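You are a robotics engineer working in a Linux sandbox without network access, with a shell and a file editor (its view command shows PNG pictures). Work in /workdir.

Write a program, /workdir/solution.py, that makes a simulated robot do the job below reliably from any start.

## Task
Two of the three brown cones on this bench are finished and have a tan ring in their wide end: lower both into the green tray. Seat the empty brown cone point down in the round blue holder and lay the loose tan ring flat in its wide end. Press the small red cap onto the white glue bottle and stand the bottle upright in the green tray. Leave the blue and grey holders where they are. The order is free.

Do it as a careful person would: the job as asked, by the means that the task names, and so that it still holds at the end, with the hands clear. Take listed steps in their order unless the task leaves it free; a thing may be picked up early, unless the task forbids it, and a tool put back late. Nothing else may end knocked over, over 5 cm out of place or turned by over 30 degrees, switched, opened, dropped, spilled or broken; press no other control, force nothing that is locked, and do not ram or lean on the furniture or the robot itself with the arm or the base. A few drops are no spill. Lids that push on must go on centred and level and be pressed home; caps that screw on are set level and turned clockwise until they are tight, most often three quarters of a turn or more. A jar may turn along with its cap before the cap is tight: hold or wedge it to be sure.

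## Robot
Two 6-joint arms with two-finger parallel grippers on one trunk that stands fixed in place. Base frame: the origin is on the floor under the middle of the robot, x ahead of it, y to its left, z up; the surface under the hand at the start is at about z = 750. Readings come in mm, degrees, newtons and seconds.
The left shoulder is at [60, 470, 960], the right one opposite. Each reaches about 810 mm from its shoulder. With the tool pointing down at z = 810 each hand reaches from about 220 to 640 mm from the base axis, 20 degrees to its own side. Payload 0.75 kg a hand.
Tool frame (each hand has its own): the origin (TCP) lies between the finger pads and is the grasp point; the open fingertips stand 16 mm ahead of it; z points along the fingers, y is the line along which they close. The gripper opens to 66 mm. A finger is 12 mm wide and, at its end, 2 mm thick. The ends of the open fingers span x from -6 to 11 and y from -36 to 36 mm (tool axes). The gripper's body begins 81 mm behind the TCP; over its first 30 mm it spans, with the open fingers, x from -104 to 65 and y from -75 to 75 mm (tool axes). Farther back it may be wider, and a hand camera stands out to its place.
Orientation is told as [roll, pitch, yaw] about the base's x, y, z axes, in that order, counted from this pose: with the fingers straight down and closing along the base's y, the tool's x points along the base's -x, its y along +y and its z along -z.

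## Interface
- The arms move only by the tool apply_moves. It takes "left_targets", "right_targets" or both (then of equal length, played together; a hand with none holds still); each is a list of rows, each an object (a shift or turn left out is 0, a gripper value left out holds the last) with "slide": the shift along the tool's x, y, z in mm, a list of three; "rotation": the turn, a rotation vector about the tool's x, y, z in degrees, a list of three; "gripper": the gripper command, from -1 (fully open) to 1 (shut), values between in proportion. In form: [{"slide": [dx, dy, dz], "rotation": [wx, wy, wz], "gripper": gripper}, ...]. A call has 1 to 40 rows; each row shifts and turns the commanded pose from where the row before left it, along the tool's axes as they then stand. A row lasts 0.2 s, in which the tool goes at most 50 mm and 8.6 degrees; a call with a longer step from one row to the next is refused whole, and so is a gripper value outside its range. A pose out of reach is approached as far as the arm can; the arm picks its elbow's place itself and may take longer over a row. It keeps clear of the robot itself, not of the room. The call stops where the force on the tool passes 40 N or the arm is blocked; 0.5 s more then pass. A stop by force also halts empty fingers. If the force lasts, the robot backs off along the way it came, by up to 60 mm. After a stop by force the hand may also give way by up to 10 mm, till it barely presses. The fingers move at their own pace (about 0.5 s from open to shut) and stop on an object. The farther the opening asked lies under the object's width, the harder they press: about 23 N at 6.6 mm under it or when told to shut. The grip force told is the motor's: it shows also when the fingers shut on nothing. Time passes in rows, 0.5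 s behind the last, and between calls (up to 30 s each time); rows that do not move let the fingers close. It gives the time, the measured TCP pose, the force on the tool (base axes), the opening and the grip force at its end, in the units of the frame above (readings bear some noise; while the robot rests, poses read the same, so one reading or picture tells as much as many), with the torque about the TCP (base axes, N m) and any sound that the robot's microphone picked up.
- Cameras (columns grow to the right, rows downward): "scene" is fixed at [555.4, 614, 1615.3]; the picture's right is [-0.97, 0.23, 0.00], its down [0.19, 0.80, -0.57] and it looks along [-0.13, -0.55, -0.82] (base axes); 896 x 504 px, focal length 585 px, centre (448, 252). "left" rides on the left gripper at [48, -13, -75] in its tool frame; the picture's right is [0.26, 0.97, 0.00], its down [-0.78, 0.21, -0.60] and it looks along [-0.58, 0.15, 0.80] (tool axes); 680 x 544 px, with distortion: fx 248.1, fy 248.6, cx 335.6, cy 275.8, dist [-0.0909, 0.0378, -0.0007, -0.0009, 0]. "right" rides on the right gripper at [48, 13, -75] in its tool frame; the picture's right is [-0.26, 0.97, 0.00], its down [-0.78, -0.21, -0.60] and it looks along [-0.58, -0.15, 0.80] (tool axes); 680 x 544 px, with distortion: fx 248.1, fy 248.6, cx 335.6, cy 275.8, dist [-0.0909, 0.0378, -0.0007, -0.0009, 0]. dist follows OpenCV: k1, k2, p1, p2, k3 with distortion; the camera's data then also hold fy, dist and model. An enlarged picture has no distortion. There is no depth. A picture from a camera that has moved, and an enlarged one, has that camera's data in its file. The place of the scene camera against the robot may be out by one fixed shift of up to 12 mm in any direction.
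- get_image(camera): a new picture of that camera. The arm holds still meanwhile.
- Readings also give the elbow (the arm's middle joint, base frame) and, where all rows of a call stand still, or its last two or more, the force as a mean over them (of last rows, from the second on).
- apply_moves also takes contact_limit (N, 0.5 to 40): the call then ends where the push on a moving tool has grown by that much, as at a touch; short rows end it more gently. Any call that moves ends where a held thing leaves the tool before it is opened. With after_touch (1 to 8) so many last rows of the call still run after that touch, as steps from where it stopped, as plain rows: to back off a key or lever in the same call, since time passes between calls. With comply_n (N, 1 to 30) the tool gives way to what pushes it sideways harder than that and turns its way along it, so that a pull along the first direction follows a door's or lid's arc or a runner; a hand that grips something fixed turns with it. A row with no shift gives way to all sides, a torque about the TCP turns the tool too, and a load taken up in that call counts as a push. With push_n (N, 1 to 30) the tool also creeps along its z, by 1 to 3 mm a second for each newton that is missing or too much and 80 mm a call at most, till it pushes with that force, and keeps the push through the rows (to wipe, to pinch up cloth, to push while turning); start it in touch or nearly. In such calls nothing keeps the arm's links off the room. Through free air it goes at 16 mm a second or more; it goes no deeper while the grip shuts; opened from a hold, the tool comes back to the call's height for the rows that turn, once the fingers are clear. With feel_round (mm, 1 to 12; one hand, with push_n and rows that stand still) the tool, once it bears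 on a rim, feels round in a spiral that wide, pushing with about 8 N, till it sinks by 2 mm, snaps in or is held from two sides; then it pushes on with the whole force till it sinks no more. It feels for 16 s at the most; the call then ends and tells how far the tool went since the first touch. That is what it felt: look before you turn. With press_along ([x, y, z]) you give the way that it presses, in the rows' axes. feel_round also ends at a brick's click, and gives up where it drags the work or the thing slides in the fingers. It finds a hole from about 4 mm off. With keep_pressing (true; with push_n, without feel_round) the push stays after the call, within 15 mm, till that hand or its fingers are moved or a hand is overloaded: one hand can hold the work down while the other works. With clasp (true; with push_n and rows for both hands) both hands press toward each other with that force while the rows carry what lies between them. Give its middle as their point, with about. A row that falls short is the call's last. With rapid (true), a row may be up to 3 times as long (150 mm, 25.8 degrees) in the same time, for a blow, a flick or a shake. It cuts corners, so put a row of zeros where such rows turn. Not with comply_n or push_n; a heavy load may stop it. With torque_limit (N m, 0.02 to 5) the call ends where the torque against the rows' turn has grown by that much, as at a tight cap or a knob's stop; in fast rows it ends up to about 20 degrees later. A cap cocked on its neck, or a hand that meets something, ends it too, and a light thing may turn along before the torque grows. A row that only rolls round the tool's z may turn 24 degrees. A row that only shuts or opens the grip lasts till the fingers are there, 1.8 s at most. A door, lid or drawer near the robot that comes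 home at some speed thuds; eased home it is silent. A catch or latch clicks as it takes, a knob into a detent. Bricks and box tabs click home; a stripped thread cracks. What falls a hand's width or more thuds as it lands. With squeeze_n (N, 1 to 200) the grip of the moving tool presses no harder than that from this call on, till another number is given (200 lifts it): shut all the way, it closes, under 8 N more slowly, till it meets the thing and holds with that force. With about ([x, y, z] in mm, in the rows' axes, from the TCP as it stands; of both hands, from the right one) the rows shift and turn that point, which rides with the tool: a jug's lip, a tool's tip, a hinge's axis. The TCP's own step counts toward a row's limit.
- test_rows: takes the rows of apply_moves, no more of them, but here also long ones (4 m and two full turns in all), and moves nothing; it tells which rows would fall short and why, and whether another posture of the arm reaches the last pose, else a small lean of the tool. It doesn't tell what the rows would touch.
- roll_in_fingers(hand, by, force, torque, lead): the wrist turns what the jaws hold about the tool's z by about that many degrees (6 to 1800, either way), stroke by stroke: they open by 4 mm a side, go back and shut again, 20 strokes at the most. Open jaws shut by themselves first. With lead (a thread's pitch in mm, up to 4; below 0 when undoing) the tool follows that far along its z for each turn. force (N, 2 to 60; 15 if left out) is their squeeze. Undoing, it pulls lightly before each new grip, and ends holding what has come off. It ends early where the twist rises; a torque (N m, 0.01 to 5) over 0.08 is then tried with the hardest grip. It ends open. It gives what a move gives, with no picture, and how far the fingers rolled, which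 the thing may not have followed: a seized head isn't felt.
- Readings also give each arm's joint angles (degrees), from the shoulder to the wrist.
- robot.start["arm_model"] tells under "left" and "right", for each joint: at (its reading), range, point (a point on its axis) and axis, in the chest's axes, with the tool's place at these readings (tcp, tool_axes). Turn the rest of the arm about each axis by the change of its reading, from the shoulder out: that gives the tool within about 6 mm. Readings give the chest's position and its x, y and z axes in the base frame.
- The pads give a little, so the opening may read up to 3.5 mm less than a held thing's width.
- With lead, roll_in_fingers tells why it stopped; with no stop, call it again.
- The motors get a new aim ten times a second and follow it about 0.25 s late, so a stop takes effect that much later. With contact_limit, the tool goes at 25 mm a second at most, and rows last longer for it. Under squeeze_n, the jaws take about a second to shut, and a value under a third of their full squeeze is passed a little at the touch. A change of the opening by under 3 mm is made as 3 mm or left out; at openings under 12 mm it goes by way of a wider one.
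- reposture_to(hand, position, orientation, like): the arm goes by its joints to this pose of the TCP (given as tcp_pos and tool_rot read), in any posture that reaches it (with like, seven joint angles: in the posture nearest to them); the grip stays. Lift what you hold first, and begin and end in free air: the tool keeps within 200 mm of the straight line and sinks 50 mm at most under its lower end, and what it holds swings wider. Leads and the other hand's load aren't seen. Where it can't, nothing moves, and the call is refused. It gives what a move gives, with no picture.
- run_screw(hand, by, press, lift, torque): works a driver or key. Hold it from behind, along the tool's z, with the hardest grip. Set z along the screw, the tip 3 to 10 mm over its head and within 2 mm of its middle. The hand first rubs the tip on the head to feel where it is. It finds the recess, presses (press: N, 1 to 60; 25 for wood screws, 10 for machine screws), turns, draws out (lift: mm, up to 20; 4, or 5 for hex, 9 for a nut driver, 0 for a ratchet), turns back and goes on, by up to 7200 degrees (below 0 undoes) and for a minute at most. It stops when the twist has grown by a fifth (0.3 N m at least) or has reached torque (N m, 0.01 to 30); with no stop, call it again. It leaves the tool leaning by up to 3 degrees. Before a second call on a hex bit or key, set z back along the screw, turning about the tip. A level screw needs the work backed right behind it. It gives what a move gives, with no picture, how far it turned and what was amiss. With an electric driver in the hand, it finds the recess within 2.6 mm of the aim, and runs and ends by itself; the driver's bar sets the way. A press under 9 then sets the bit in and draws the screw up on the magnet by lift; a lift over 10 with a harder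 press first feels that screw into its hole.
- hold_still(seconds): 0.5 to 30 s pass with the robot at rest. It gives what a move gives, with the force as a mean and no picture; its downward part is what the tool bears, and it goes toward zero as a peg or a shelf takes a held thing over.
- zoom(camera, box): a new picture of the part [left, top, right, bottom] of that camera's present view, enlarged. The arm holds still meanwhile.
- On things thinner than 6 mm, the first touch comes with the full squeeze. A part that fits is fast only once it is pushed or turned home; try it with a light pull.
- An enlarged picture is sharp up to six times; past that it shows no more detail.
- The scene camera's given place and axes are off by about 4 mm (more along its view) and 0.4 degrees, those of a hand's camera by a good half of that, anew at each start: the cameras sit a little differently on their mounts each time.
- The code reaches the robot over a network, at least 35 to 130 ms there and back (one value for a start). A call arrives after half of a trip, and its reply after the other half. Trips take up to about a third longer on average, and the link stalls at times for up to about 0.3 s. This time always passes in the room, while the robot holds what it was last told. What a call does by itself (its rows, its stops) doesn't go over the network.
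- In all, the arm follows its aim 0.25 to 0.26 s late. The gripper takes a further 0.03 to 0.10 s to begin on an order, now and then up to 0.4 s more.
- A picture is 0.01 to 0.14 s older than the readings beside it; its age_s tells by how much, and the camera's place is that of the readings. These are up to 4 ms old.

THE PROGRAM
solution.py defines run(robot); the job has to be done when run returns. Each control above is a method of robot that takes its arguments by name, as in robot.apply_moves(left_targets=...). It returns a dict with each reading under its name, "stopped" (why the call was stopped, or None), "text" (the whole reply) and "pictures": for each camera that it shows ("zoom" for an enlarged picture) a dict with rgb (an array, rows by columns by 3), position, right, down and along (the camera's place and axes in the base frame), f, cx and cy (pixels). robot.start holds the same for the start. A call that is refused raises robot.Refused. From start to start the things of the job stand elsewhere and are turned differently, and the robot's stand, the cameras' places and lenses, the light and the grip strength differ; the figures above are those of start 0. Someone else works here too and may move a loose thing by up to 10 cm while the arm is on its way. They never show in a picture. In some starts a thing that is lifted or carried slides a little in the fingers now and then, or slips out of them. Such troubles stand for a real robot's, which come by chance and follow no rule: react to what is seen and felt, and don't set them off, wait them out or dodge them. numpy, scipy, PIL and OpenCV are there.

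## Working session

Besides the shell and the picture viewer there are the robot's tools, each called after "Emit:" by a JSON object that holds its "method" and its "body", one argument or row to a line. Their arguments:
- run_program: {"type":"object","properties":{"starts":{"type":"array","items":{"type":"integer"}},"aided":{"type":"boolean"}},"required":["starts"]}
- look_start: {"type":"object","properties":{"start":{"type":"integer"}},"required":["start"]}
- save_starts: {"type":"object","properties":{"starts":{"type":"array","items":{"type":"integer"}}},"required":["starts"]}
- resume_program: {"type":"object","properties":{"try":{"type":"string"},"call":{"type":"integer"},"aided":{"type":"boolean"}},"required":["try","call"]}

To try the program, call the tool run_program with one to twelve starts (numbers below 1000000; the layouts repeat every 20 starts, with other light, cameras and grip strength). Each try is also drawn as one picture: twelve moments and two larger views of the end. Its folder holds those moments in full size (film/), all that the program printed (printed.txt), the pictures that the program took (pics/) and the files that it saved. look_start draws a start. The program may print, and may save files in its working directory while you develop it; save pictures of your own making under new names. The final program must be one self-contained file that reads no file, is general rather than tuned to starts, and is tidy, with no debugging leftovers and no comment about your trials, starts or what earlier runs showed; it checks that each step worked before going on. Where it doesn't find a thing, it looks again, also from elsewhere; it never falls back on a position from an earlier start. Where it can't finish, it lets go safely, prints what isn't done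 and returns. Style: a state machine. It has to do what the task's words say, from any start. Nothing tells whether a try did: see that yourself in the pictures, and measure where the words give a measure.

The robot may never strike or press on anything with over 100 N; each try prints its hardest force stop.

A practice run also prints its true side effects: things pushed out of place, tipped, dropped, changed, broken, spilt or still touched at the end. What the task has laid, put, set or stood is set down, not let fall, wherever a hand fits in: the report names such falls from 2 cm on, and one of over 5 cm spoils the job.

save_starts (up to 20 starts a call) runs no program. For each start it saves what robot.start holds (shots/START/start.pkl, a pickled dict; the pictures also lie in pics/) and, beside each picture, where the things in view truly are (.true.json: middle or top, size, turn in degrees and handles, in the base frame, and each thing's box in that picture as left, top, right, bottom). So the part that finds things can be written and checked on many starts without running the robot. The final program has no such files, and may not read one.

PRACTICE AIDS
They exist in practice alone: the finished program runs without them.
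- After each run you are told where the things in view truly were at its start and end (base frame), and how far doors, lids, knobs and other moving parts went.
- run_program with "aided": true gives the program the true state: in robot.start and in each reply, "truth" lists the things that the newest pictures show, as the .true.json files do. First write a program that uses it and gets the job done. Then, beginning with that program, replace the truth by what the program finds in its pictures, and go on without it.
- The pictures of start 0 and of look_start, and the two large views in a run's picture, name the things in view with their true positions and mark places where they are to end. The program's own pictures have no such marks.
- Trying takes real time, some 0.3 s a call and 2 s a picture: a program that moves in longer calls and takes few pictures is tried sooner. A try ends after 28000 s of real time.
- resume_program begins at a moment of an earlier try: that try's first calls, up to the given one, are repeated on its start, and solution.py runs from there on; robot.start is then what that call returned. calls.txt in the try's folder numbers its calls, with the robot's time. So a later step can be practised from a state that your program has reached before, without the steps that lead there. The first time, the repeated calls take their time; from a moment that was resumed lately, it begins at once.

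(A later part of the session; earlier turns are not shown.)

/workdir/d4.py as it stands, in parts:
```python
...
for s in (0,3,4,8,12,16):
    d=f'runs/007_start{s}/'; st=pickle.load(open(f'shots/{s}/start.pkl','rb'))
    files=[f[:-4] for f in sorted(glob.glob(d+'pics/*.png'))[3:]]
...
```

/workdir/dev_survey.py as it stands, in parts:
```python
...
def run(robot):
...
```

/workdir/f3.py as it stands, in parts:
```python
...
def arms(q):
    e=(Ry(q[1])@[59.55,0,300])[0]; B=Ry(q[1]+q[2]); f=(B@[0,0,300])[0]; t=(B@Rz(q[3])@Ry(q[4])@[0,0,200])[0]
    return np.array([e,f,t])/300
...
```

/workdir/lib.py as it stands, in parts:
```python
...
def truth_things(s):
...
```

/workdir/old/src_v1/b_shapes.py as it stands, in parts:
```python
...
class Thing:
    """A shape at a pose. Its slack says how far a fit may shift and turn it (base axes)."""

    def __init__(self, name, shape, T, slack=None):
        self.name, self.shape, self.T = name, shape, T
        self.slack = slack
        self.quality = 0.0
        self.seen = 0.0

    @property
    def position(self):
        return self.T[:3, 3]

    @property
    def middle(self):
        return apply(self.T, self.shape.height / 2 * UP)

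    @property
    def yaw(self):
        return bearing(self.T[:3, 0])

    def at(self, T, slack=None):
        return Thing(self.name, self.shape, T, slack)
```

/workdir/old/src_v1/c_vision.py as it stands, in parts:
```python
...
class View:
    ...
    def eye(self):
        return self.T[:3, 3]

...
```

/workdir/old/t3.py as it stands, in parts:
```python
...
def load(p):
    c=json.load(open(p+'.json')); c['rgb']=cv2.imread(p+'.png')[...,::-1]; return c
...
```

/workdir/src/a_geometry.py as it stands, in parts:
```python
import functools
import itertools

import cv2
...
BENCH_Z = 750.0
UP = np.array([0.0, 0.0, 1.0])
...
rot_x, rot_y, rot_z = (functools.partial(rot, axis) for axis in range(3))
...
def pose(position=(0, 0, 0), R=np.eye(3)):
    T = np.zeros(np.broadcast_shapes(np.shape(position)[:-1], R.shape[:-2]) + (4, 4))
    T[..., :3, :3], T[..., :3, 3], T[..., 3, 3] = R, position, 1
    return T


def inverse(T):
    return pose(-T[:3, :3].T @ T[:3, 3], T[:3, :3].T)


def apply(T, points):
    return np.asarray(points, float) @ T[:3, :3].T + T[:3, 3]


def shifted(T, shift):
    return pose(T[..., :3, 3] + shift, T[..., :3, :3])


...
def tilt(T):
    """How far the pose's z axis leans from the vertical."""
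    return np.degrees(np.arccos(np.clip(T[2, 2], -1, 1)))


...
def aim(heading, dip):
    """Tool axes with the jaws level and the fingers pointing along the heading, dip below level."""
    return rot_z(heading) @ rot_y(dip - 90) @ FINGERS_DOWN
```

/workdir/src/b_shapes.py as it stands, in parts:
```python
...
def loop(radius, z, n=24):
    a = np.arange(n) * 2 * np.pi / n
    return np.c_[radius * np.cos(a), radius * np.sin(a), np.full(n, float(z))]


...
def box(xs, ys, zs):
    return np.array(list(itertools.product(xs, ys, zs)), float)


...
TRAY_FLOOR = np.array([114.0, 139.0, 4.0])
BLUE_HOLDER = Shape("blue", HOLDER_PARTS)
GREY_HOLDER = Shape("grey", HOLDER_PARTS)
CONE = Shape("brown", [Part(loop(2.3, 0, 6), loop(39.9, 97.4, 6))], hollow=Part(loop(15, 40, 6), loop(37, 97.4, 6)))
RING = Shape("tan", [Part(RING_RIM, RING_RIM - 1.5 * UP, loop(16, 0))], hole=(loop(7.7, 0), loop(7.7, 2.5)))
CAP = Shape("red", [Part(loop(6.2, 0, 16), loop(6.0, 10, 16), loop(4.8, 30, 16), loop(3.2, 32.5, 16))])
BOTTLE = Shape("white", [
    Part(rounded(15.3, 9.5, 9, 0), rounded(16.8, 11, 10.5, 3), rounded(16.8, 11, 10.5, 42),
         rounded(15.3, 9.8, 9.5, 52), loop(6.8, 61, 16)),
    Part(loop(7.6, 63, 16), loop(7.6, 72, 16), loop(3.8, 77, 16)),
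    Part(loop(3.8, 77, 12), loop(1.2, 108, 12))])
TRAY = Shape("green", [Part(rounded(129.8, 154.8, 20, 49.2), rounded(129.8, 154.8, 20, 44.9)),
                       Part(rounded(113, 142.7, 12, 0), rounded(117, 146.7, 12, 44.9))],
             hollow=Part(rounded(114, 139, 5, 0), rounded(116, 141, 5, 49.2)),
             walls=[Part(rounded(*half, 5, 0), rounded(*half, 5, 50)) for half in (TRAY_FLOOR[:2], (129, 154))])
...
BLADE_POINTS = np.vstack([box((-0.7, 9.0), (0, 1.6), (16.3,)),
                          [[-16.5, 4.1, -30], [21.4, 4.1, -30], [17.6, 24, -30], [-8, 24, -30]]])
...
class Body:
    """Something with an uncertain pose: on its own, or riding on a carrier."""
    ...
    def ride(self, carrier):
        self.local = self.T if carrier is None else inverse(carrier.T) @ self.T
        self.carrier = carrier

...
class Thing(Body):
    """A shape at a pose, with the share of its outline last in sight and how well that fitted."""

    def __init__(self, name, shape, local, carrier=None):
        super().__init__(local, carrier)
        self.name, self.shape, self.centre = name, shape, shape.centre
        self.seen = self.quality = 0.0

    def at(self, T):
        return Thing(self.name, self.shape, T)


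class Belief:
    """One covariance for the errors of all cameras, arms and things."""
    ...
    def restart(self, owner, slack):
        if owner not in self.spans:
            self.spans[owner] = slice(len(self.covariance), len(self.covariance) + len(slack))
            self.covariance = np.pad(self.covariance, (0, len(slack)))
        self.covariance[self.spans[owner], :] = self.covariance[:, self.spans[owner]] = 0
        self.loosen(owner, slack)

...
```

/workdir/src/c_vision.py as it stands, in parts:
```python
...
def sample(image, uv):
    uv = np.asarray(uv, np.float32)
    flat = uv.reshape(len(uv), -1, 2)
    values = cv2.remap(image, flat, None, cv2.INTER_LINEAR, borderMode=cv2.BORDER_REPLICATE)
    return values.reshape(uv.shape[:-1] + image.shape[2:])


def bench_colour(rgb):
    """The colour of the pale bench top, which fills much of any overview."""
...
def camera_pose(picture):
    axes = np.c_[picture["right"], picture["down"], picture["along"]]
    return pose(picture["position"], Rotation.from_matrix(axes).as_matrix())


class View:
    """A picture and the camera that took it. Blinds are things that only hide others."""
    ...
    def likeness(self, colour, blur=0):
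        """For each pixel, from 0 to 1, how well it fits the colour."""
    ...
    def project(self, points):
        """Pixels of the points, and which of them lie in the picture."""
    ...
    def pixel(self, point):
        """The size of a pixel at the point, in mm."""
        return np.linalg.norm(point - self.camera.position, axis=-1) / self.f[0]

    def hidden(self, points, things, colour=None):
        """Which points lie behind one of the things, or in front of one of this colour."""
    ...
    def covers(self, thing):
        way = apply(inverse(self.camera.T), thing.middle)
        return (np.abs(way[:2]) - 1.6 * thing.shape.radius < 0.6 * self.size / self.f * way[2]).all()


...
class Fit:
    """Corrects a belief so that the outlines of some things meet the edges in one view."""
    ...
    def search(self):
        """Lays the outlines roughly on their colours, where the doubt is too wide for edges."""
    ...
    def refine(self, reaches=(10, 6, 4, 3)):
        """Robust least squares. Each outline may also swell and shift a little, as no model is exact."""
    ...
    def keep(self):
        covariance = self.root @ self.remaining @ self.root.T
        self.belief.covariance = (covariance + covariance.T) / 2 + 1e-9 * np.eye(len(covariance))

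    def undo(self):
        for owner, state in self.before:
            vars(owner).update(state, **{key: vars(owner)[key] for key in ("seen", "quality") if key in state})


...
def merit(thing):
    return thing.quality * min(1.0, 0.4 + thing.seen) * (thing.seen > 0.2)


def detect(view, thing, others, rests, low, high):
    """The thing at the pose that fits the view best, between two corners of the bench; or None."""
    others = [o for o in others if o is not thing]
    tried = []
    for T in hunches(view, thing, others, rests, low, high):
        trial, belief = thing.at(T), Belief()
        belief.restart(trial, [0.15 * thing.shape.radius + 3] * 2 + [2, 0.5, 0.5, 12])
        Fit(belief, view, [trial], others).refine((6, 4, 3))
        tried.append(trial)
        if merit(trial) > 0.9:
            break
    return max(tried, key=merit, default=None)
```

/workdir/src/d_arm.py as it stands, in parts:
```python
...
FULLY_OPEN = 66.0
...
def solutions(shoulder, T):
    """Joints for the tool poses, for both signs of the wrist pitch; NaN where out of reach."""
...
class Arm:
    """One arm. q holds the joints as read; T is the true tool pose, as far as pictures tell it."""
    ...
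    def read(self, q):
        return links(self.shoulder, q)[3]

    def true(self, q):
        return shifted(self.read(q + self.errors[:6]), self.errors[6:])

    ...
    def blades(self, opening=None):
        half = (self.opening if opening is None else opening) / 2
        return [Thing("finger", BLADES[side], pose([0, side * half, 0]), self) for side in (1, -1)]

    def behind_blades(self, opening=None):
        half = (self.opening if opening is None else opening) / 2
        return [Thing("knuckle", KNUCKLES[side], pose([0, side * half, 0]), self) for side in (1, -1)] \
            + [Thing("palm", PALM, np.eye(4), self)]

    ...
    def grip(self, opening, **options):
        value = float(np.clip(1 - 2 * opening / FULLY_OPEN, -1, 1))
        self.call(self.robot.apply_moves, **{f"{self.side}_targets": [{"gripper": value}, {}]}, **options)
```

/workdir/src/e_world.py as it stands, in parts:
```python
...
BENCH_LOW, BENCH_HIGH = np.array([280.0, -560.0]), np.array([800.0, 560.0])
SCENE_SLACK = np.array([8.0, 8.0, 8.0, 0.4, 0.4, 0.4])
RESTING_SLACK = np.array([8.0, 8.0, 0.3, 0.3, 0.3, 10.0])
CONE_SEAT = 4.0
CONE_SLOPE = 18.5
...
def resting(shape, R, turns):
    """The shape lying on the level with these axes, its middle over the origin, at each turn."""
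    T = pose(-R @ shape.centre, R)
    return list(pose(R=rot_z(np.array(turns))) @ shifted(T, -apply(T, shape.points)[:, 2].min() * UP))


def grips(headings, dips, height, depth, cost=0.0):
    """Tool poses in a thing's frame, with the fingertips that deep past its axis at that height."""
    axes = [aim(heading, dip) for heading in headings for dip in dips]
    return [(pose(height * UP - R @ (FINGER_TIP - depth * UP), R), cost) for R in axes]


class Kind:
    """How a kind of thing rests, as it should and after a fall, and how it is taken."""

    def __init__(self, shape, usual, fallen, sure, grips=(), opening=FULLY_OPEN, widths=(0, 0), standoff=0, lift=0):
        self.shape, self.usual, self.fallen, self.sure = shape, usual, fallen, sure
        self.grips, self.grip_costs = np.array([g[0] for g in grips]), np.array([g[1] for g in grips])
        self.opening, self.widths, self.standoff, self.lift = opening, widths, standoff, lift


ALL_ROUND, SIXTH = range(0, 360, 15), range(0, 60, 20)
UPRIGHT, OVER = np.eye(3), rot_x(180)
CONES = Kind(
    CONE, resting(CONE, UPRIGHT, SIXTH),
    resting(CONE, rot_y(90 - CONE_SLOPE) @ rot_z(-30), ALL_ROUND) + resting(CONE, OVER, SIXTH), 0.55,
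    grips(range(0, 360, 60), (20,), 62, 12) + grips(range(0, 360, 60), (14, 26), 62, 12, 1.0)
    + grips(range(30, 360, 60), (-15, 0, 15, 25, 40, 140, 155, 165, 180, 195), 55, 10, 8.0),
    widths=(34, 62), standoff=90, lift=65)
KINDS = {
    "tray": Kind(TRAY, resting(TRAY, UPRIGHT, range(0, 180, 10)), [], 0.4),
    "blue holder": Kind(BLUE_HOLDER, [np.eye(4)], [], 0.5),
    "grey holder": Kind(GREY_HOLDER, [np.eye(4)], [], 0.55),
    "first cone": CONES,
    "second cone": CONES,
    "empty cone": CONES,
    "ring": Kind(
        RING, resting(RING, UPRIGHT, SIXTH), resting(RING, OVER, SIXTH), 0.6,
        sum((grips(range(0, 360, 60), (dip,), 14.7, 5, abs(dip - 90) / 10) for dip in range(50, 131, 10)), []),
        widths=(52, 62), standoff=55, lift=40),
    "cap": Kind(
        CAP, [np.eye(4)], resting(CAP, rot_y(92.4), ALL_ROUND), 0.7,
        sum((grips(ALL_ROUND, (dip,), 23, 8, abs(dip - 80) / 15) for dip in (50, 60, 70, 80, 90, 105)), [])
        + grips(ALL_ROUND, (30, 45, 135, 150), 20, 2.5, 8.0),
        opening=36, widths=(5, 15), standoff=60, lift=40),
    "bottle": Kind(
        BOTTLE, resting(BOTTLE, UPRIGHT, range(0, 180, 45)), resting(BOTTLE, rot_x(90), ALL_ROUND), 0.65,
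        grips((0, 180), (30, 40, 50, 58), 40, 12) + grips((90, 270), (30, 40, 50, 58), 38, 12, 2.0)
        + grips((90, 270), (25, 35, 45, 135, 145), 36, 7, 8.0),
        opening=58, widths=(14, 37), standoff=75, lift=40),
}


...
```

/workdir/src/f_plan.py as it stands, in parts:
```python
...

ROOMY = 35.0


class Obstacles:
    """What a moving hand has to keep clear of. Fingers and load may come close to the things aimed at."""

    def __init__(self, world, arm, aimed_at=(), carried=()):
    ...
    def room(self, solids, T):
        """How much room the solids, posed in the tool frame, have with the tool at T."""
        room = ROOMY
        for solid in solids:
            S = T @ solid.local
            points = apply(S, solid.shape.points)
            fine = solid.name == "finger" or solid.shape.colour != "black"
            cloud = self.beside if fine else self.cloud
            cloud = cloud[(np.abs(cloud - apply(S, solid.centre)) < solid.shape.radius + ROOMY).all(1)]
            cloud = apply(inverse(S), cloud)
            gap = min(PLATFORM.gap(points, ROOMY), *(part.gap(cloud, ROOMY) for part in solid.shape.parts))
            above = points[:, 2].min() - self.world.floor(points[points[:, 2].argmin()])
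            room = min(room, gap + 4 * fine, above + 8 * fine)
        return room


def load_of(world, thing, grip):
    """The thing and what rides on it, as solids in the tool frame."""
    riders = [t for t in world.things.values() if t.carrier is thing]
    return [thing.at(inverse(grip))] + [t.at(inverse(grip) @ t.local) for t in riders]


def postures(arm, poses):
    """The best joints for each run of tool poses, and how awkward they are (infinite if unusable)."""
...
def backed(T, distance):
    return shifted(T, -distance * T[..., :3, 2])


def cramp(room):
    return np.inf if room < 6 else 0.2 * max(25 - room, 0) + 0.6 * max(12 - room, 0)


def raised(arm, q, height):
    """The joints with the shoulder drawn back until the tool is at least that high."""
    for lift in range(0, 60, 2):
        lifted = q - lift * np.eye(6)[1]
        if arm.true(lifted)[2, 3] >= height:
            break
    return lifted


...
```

View /workdir/pics/m.png

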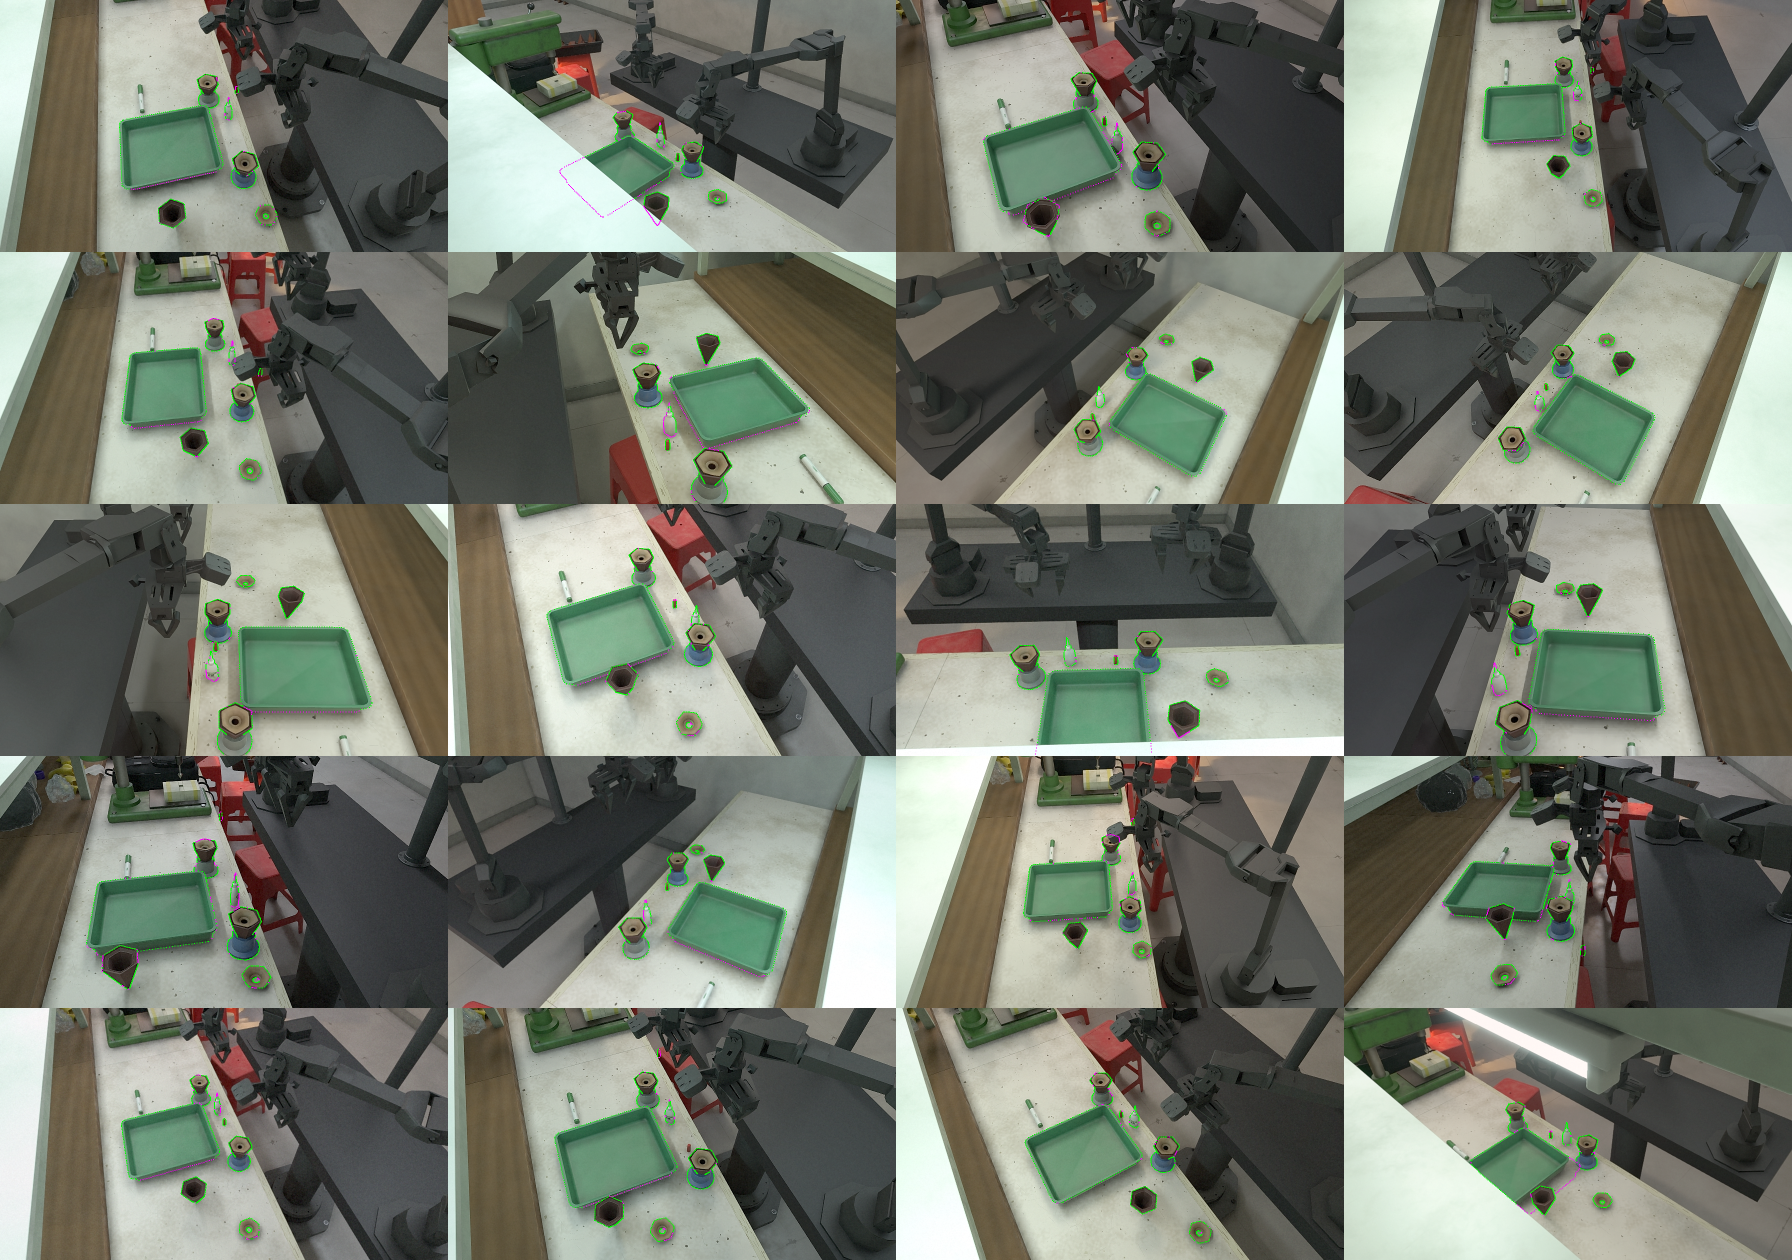

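```bash
cd /workdir; python - <<'E'
p='src/b_shapes.py'; s=open(p).read()
s=s.replace('''    """A shape at a pose, with the share of its outline last in sight and how well that fitted."""
''','''    """A shape at a pose.

    seen is the share of its outline in the last view and quality how well that fitted; trust is
    the best support that the pose has had, and 0 once a view has shown it to be wrong.
    """
''').replace("self.seen = self.quality = 0.0","self.seen = self.quality = self.trust = 0.0")
open(p,'w').write(s)

p='src/e_world.py'; s=open(p).read()
a=s.index('class Kind:')
s=s[:a]+'''class Kind:
    """How a kind of thing rests, as it should and after a fall, and how it is taken."""

    def __init__(self, shape, usual, fallen, sure, grips=(), opening=FULLY_OPEN, widths=(0, 0), standoff=0, lift=0):
        self.shape, self.usual, self.fallen, self.sure = shape, usual, fallen, sure
        self.grips, self.grip_costs = np.array([g[0] for g in grips]), np.array([g[1] for g in grips])
        self.opening, self.widths, self.standoff, self.lift = opening, widths, standoff, lift


ALL_ROUND, SIXTH = range(0, 360, 15), range(0, 60, 20)
UPRIGHT, OVER = np.eye(3), rot_x(180)
CONES = Kind(
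    CONE, resting(CONE, UPRIGHT, SIXTH),
    resting(CONE, rot_y(90 - CONE_SLOPE) @ rot_z(-30), ALL_ROUND) + resting(CONE, OVER, SIXTH), 0.55,
    grips(range(0, 360, 60), (20,), 62, 12) + grips(range(0, 360, 60), (14, 26), 62, 12, 1.0)
    + grips(range(0, 360, 60), (34, 42), 64, 10, 4.0)
    + grips(range(30, 360, 60), (-15, 0, 15, 25, 40, 140, 155, 165, 180, 195), 55, 10, 12.0),
    widths=(34, 62), standoff=90, lift=65)
KINDS = {
    "tray": Kind(TRAY, resting(TRAY, UPRIGHT, range(0, 180, 10)), [], 0.4),
    "blue holder": Kind(BLUE_HOLDER, [np.eye(4)], [], 0.5),
    "grey holder": Kind(GREY_HOLDER, [np.eye(4)], [], 0.5),
    "first cone": CONES,
    "second cone": CONES,
    "empty cone": CONES,
    "ring": Kind(
        RING, resting(RING, UPRIGHT, SIXTH), resting(RING, OVER, SIXTH), 0.6,
        sum((grips(range(0, 360, 60), (dip,), 14.7, 5, abs(dip - 90) / 10) for dip in range(50, 131, 10)), []),
        widths=(52, 62), standoff=55, lift=40),
    "cap": Kind(
        CAP, [np.eye(4)], resting(CAP, rot_y(92.4), ALL_ROUND), 0.72,
        sum((grips(ALL_ROUND, (dip,), 23, 8, abs(dip - 80) / 15) for dip in (50, 60, 70, 80, 90, 105)), [])
        + grips(ALL_ROUND, (30, 45, 135, 150), 20, 2.5, 8.0),
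        opening=36, widths=(5, 15), standoff=60, lift=40),
    "bottle": Kind(
        BOTTLE, resting(BOTTLE, UPRIGHT, range(0, 180, 45)), resting(BOTTLE, rot_x(90), ALL_ROUND), 0.45,
        sum((grips(ALL_ROUND, (dip,), 67.5, 4, abs(dip - 60) / 15) for dip in (30, 45, 60, 75, 90, 140)), []),
        opening=42, widths=(9, 24), standoff=75, lift=40),
}


class World:
    """The things found so far, and the cameras that keep them up to date."""

    def __init__(self, robot):
        self.robot, self.belief, self.things = robot, Belief(), {}
        self.arms = {side: Arm(robot, side, self.belief) for side in ("left", "right")}
        self.scene = Body(camera_pose(robot.start["pictures"]["scene"]))
        self.belief.restart(self.scene, SCENE_SLACK)
        self.white = {name: bench_colour(picture["rgb"]) for name, picture in robot.start["pictures"].items()}
        self.overview = self.view("scene", robot.start["pictures"]["scene"])

    def view(self, name, picture=None):
        picture = picture or self.robot.get_image(camera=name)["pictures"][name]
        own = self.arms.get(name)
        blinds = sum((arm.behind_blades() if arm is own else arm.whole() for arm in self.arms.values()), [])
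        return View(picture, own.camera if own else self.scene, self.white[name], blinds + (own.blades() if own else []))

    def zoom(self, point, span):
        """The scene camera's view of about span mm around the point."""
        whole = self.overview
        size = whole.size * np.clip(span / whole.pixel(point) / whole.size[1], 1 / 6, 1)
        corner = np.clip(whole.project(point)[0] - size / 2, 0, whole.size - size)
        frame = np.r_[corner, corner + size].astype(int).tolist()
        return self.view("scene", self.robot.zoom(camera="scene", box=frame)["pictures"]["zoom"])

    def floor(self, point):
        """The height of what a thing at this point would rest on."""
        tray = self.things.get("tray")
        if tray and (np.abs(apply(inverse(tray.T), point)[:2]) < TRAY_FLOOR[:2]).all():
            return BENCH_Z + TRAY_FLOOR[2]
        return BENCH_Z

    def holder_of(self, thing):
        """The holder that the thing stands in, if any."""
        holders = [t for t in self.things.values() if t.shape in (BLUE_HOLDER, GREY_HOLDER)]
        if thing.shape is CONE and tilt(thing.T) < 30:
            return next((t for t in holders if np.linalg.norm((t.position - thing.middle)[:2]) < 20), None)
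        return None

    def riders(self, thing):
        return [t for t in self.things.values() if t.carrier is thing]

    def put(self, thing, slack=RESTING_SLACK):
        """Enters the thing as resting on the bench, in the tray or in a holder."""
        holder = self.holder_of(thing)
        level = BENCH_Z + CONE_SEAT if holder else BENCH_Z if thing.shape is TRAY else self.floor(thing.middle)
        thing.ride(None)
        thing.local = shifted(thing.T, (level - apply(thing.T, thing.shape.points)[:, 2].min()) * UP)
        self.things[thing.name] = thing
        self.belief.restart(thing, np.maximum(slack, [0, 0, 1, 1.5, 1.5, 0]) if holder else slack)

    def update(self, view):
        """Corrects everything by the view, leaving out what is not where it was thought to be."""
        for thing in self.things.values():
            thing.seen = thing.quality = 0.0
        things = [t for t in self.things.values() if view.covers(t)]
        arm = view.camera.carrier
        fingers = [b for b in view.blinds if b.name == "finger" and b.carrier is arm and not arm.held]
        for _ in range(3):
            fit = Fit(self.belief, view, things + fingers, self.things.values())
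            fit.search()
            fit.search()
            fit.refine()
            if not any(astray(t) for t in things):
                fit.keep()
                break
            fit.undo()
            things = [t for t in things if not astray(t)]
        for thing in self.things.values():
            thing.trust = 0.0 if astray(thing) and thing.seen > 0.5 else max(thing.trust, merit(thing))

    def find(self, view, name, near=None):
        """Looks for the thing in the view and adopts a find that beats what was known."""
        kind = KINDS[name]
        thing = self.things.get(name) or Thing(name, kind.shape, np.eye(4))
        others = [t for t in self.things.values() if t.carrier is not thing]
        low, high = (BENCH_LOW, BENCH_HIGH) if near is None else (near[:2] - STRAY, near[:2] + STRAY)
        to_beat = max(kind.sure, (merit(thing) if thing.seen > 0.4 else thing.trust) + 0.1)
        best = None
        for rests, handicap in ((kind.usual, 0.0), (kind.fallen * (name in self.things), 0.05)):
            found = detect(view, thing, others, rests, low, high) if rests and to_beat < 0.9 else None
            if found and merit(found) > to_beat + handicap:
                best, to_beat = found, merit(found)
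        if best is None:
            return False
        thing.local, thing.carrier, thing.trust = best.T, None, to_beat
        self.put(thing)
        fit = Fit(self.belief, view, [thing], self.things.values())
        fit.refine()
        fit.keep()
        return True

    def look(self, view):
        """Takes the view in. Returns the things that have turned up elsewhere in it."""
        self.update(view)
        gone = [t for t in self.things.values() if t.carrier is None and astray(t)]
        return [t for t in gone if self.find(view, t.name, t.middle)]

    def tan_in_mouth(self, view, cone):
        """How much tan the cone shows in its wide end; NaN if the view cannot tell."""
        points = apply(cone.T, np.vstack([loop(radius, 88) for radius in (17, 21, 25)]))
        uv, inside = view.project(points)
        inside &= ~view.hidden(points, [t for t in self.things.values() if t.carrier is not cone] + view.blinds)
        return float(sample(view.likeness("tan"), uv[inside]).mean()) if inside.mean() > 0.3 else np.nan


'''
s=s.replace('CONE_SEAT = 4.0','STRAY = 150.0\nCONE_SEAT = 4.0')
open(p,'w').write(s)

p='src/c_vision.py'; s=open(p).read()
s=s.replace('''def detect(view''','''def astray(thing):
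    return thing.seen > 0.15 and thing.quality < 0.3


def detect(view''')
open(p,'w').write(s)

p='src/a_geometry.py'; s=open(p).read()
s=s.replace('import functools\n','import functools\nimport heapq\n')
open(p,'w').write(s)

p='src/f_plan.py'; s=open(p).read()
s=s.replace('''            room = min(room, gap + 4 * fine, above + 8 * fine)
''','''            room = min(room, gap + 4 * fine, above + 8 * fine if solid.shape.colour == "black" else room)
''')
s=s.replace('''    riders = [t for t in world.things.values() if t.carrier is thing]
    return [thing.at(inverse(grip))] + [t.at(inverse(grip) @ t.local) for t in riders]
''','''    return [thing.at(inverse(grip))] + [t.at(inverse(grip) @ t.local) for t in world.riders(thing)]
''')
s=s.replace('''ROOMY = 35.0
''','''ROOMY = 35.0
CAP_SEAT = 77.0
RING_SEAT = 78.0
CONE_CENTROID = 64.0
Way = collections.namedtuple("Way", "cost arm pose q")
''')
s=s.replace('''def raised(arm, q, height):''','''def ways(arm, poses, runs, costs, room):
    """The poses whose runs the arm can make, cheapest first; room is only reckoned when needed."""
    q, awkward = postures(arm, runs)
    queue = [(cost, False, k) for k, cost in enumerate(costs + awkward) if cost < np.inf]
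    heapq.heapify(queue)
    budget = 250
    while queue:
        cost, checked, k = heapq.heappop(queue)
        if checked and cost < np.inf:
            yield Way(cost, arm, poses[k], q[k, 0])
        elif not checked and budget:
            budget -= 1
            heapq.heappush(queue, (cost + cramp(room(poses[k], runs[k])), True, k))


def picks(world, arm, thing):
    """Ways to take the thing; their poses are the tool's in the thing's frame."""
    kind, holder = KINDS[thing.name], world.holder_of(thing)
    T = thing.T @ kind.grips
    runs = np.stack([backed(T, kind.standoff), backed(T, kind.standoff / 2), T, shifted(T, kind.lift * UP)], 1)
    around, hand = Obstacles(world, arm, aimed_at=[thing]), arm.hand(kind.opening)
    lifting = Obstacles(world, arm, carried=[thing, holder])

    def room(grip, run):
        return min(*(around.room(hand, T) for T in run[:3]), lifting.room(hand + load_of(world, thing, grip), run[3]))

    return ways(arm, kind.grips, runs, kind.grip_costs + np.where(T[:, 2, 2] > -0.2, np.inf, 0), room)


def tray_places(world, thing, grip):
    """Poses in the tray's frame at which to let the thing go, with the cost of falling and crowding."""
    tray, shape = world.things["tray"], thing.shape
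    if shape is CONE:
        R = rot_z(np.array(ALL_ROUND))[:, None, None] @ rot_y(np.array([82, 72, 62]))[:, None] @ rot_z(np.array(ALL_ROUND))
        R, centroid, gap = R.reshape(-1, 3, 3), CONE_CENTROID, 2.0
    else:
        R, centroid, gap = rot_z(np.array(ALL_ROUND)), 30.0, 0.0
    R = R[(R @ grip[:3, 2])[:, 2] < -0.45]
    points = R @ (shape.points - centroid * UP).T
    height = gap - points[:, 2].min(1, initial=0)
    spots = box(range(-75, 76, 25), range(-100, 101, 25), (TRAY_FLOOR[2],))
    to_wall = TRAY_FLOOR[:2] - np.maximum(spots[:, None, :2] + points[:, :2].max(2), -spots[:, None, :2] - points[:, :2].min(2))
    others = [t.middle for t in world.things.values() if t is not thing and t.shape in (CONE, BOTTLE)]
    apart = np.linalg.norm((apply(tray.T, spots)[:, None] - others)[..., :2], axis=-1).min(1)[:, None]
    costs = (0.5 * (height - height.min(initial=np.inf)) + 0.15 * np.maximum(30 - to_wall.min(-1), 0)
             + 0.1 * np.maximum(125 - apart, 0) + 2 * (1 + (R @ grip[:3, 2])[:, 2]))
    usable = (to_wall.min(-1) > 12) & (apart > 80)
    places = pose(spots[:, None] + height[:, None] * UP - centroid * R[:, :, 2], R)
    return places[usable], costs[usable]


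def seats(thing, grip):
    """Poses in its host's frame at which to let the thing go."""
    if thing.shape is RING:
        tips = apply(grip, BLADE_POINTS)[:, 2].min()
        return pose((CONE.height + 3 - tips) * UP, rot_z(np.arange(0, 360, 60)))
    return pose((CONE_SEAT + 1 if thing.shape is CONE else CAP_SEAT) * UP, rot_z(np.arange(0, 360, 10)))


def hover_height(thing, host):
    return 70.0 if host.shape in (TRAY, BLUE_HOLDER) else 35.0 if thing.shape is RING else 55.0


def places(world, arm, thing, host, grip):
    """Ways to bring the thing, held with this grip, to its host; their poses are in the host's frame."""
    kind = KINDS[thing.name]
    poses, costs = tray_places(world, thing, grip) if host.shape is TRAY else (seats(thing, grip), 0.0)
    T = host.T @ poses @ grip
    runs = np.stack([shifted(T, hover_height(thing, host) * UP), T, backed(T, kind.standoff)], 1)
    around = Obstacles(world, arm, aimed_at=[] if host.shape is TRAY else [host], carried=[thing])
    hand = arm.hand(kind.opening)
    loaded = hand + load_of(world, thing, grip)

    def room(_, run):
        return min(around.room(loaded, run[0]), around.room(loaded, run[1]), around.room(hand, run[2]))

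    return ways(arm, poses, runs, costs, room)


def plan_transfer(world, thing, host):
    """The way of taking the thing that serves best for the whole transfer, or None."""
    best, lowest = None, np.inf
    options = heapq.merge(*(picks(world, arm, thing) for arm in world.arms.values()), key=lambda way: way.cost)
    for pick in itertools.islice(options, 60):
        if pick.cost >= lowest:
            break
        place = next(places(world, pick.arm, thing, host, pick.pose), None)
        if place and pick.cost + place.cost < lowest:
            best, lowest = pick, pick.cost + place.cost
    return best and best._replace(cost=lowest)


def raised(arm, q, height):''')
open(p,'w').write(s)
p='src/a_geometry.py'; s=open(p).read()
s=s.replace('import functools\n','import collections\nimport functools\n')
open(p,'w').write(s)
E
cat > p1.py <<'E'
from lib import *
class Fake:
    class Refused(Exception): pass
    def __init__(s,start): s.start=start
STEPS=(("first cone","tray"),("second cone","tray"),("cap","bottle"),("bottle","tray"),("empty cone","blue holder"),("ring","empty cone"))
for s in [int(a) for a in sys.argv[1:]] or range(20):
    st=pickle.load(open(f'shots/{s}/start.pkl','rb')); w=World(Fake(st)); t0=time.time()
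    for a in w.arms.values():
        T = pose(a.shoulder + 265 * level(-60 * a.outward) + 90 * UP, aim(-60 * a.outward, 85)); a.q=solutions(a.shoulder,T)[0]; a.T=a.true(a.q)
    for t in truth_things(s).values(): w.put(t)
    l='%2d'%s
    for n,h in STEPS:
        t,host=w.things[n],w.things[h]; p=plan_transfer(w,t,host)
        if not p: l+=' | %s NONE                 '%n[:3]; continue
        pl=next(places(w,p.arm,t,host,p.pose)); T=host.T@pl.pose@p.pose; T0=t.T@p.pose
        l+=' | %s %s %4.1f %4.1f d%2d>%2d %3d %3d'%(n[:3],p.arm.side[0],p.cost-pl.cost,pl.cost,-np.degrees(np.arcsin(T0[2,2])),-np.degrees(np.arcsin(np.clip(T[2,2],-1,1))),p.q[3],pl.q[5])
        t.local=host.T@pl.pose
        if n=='cap': t.ride(host)
    print(l,'%.1fs'%(time.time()-t0),flush=True)
E
timeout 550 python p1.py
```

```text
 0 | fir l 17.6  9.1 d14>61  53  77 | sec NONE                  | cap r  1.9  0.0 d70>70  23  -2 | bot l  1.6  1.7 d60>60  21   3 | emp l  8.6  3.0 d13>13  41 -138 | rin l  1.5  0.1 d90>90   0  26 11.8s
 1 | fir l 17.8 10.6 d14>61 -64  63 | sec r 18.3 12.4 d25>67 -52 -129 | cap l  2.4  0.4 d70>70  23   2 | bot l  1.6  4.8 d60>60  19  -1 | emp l  9.2  2.5 d13>13  94 -21 | rin l  1.5  0.1 d90>90   0 -27 16.9s
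 2 | fir r 20.9  4.9 d25>82  -3 -142 | sec r 17.1 13.0 d14>61 -78 -81 | cap r  0.9  0.0 d79>79  -9   0 | bot r  2.0  1.3 d60>60 -32   1 | emp l  9.5  2.2 d13>13   3 -17 | rin l  2.9  0.1 d79>79  -6  19 15.9s
 3 | fir NONE                  | sec r  8.4  6.0 d13>75 -27  53 | cap r  1.5  0.1 d70>70   7  -7 | bot r  2.1  3.8 d60>60 -19  -5 | emp NONE                  | rin l  2.8  0.8 d79>79   4 -32 7.2s
 4 | fir r 19.1  8.2 d25>61  62 102 | sec r  8.7 11.0 d13>58 -63  46 | cap r  0.6  0.0 d79>79   1   0 | bot r  2.3  3.9 d75>75   2  23 | emp l  8.7  1.7 d13>13 -39  -3 | rin l  6.9  0.4 d50>50  41   3 11.6s
 5 | fir r 20.1  9.7 d25>61 -14  94 | sec NONE                  | cap r  3.7  0.1 d70>70  23  -5 | bot r  1.9  4.5 d60>60  33  -6 | emp l 16.9  1.9 d14>14 -36  -9 | rin l  3.9  0.8 d70>70   8 -131 8.9s
 6 | fir NONE                  | sec r 17.1 10.8 d14>61 -70 -77 | cap r  2.0  0.0 d79>79  10   1 | bot r  2.0  3.6 d60>60 -35  -4 | emp NONE                  | rin l  5.0  2.2 d60>60   8 -142 19.6s
 7 | fir NONE                  | sec r  8.3  6.2 d13>75 -24  54 | cap r  5.8  1.0 d50>50 -67 -112 | bot r  3.3  2.4 d45>45  45 -49 | emp NONE                  | rin l  7.0  0.5 d50>50  45 -26 9.7s
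 8 | fir NONE                  | sec r  8.1 12.9 d13>58  -3  53 | cap r 10.8  0.0 d70>70  20   3 | bot r  3.5  4.6 d45>45 -65 -36 | emp NONE                  | rin l  7.0  0.7 d50>50 -32  40 21.5s
 9 | fir NONE                  | sec r 17.1  9.2 d14>61  61 -77 | cap r  0.5  0.3 d79>79   0  -5 | bot r  1.8  1.7 d60>60 -27  -3 | emp NONE                  | rin l  7.0  4.1 d50>50  51 -42 17.5s
10 | fir l 17.8  9.8 d14>61 -63  64 | sec r 18.2 13.2 d25>67 -48 -128 | cap r  2.6  0.0 d70>70   0  -4 | bot l  1.4  5.2 d60>60 -10  31 | emp l  8.5  2.6 d13>13 -23 -21 | rin l  1.6  0.1 d90>90   0 -25 17.3s
11 | fir l 18.2 12.7 d25>61  33  90 | sec NONE                  | cap r  2.7  0.1 d70>70   0   5 | bot r  2.4  3.8 d75>75  -3 -19 | emp l 16.6  2.5 d14>14 -21 -21 | rin l  1.5  0.0 d90>90   0   2 9.4s
12 | fir l 18.3  9.9 d25>61  38 -109 | sec r 16.8 21.0 d14>45 -45 146 | cap l  1.3  0.7 d79>79  -1   3 | bot r  1.8  2.7 d60>60  26   0 | emp l 18.9  2.9 d25>25 -65 -15 | rin l  4.5  0.1 d79>79 -12 -13 9.8s
13 | fir r 16.5 10.1 d14>61 -15  71 | sec NONE                  | cap r  0.6  0.0 d79>79   2   5 | bot r  2.2  3.9 d60>60 -29   6 | emp l  8.3  1.8 d13>13   8  -8 | rin l  4.5  0.8 d70>70  27   7 8.2s
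14 | fir l 18.3 10.0 d25>61  38 -109 | sec r 16.8 20.9 d14>45 -45 146 | cap l  3.0  0.0 d70>70 -14   4 | bot r  1.9  2.6 d60>60 -27   0 | emp l  8.8  4.0 d13>13  67 140 | rin l  3.2  0.1 d79>79 -14  12 11.7s
15 | fir NONE                  | sec r 17.0  8.8 d14>61  59 -78 | cap r  2.3  0.0 d70>70  19  -2 | bot r  2.1  1.6 d60>60 -33  -4 | emp NONE                  | rin l  5.7  0.9 d60>60  40 -20 18.3s
16 | fir r 16.4  8.8 d14>61  -8 -78 | sec r 18.6 17.6 d25>67 -81 -115 | cap r  1.9  0.0 d79>79 -11   1 | bot r  2.4  4.6 d75>75  -2 -15 | emp l  8.8  1.9 d13>13  48 -10 | rin l  2.9  0.4 d79>79   7  10 17.1s
17 | fir l 17.8  9.7 d14>61 -63  64 | sec r 18.2 13.8 d25>67 -48 -108 | cap r  2.6  0.0 d70>70   0   0 | bot l  1.3  5.1 d60>60  -1  31 | emp l 18.0  2.5 d14>14  93 -20 | rin l  1.5  0.0 d90>90   0   4 17.0s
18 | fir r 19.5  4.8 d25>82  -3 -142 | sec r 17.1 12.9 d14>61 -78 -81 | cap r  6.4  0.0 d70>70   4   2 | bot r  2.1  1.3 d60>60  32   1 | emp l  8.7  2.2 d13>13 -54 -16 | rin l  2.7  0.1 d79>79   2  19 16.1s
19 | fir NONE                  | sec r 17.1  9.4 d14>61  62 -76 | cap r  1.3  0.0 d79>79   3  -2 | bot r  1.9  2.0 d60>60  33  -2 | emp NONE                  | rin NONE                  18.6s
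```

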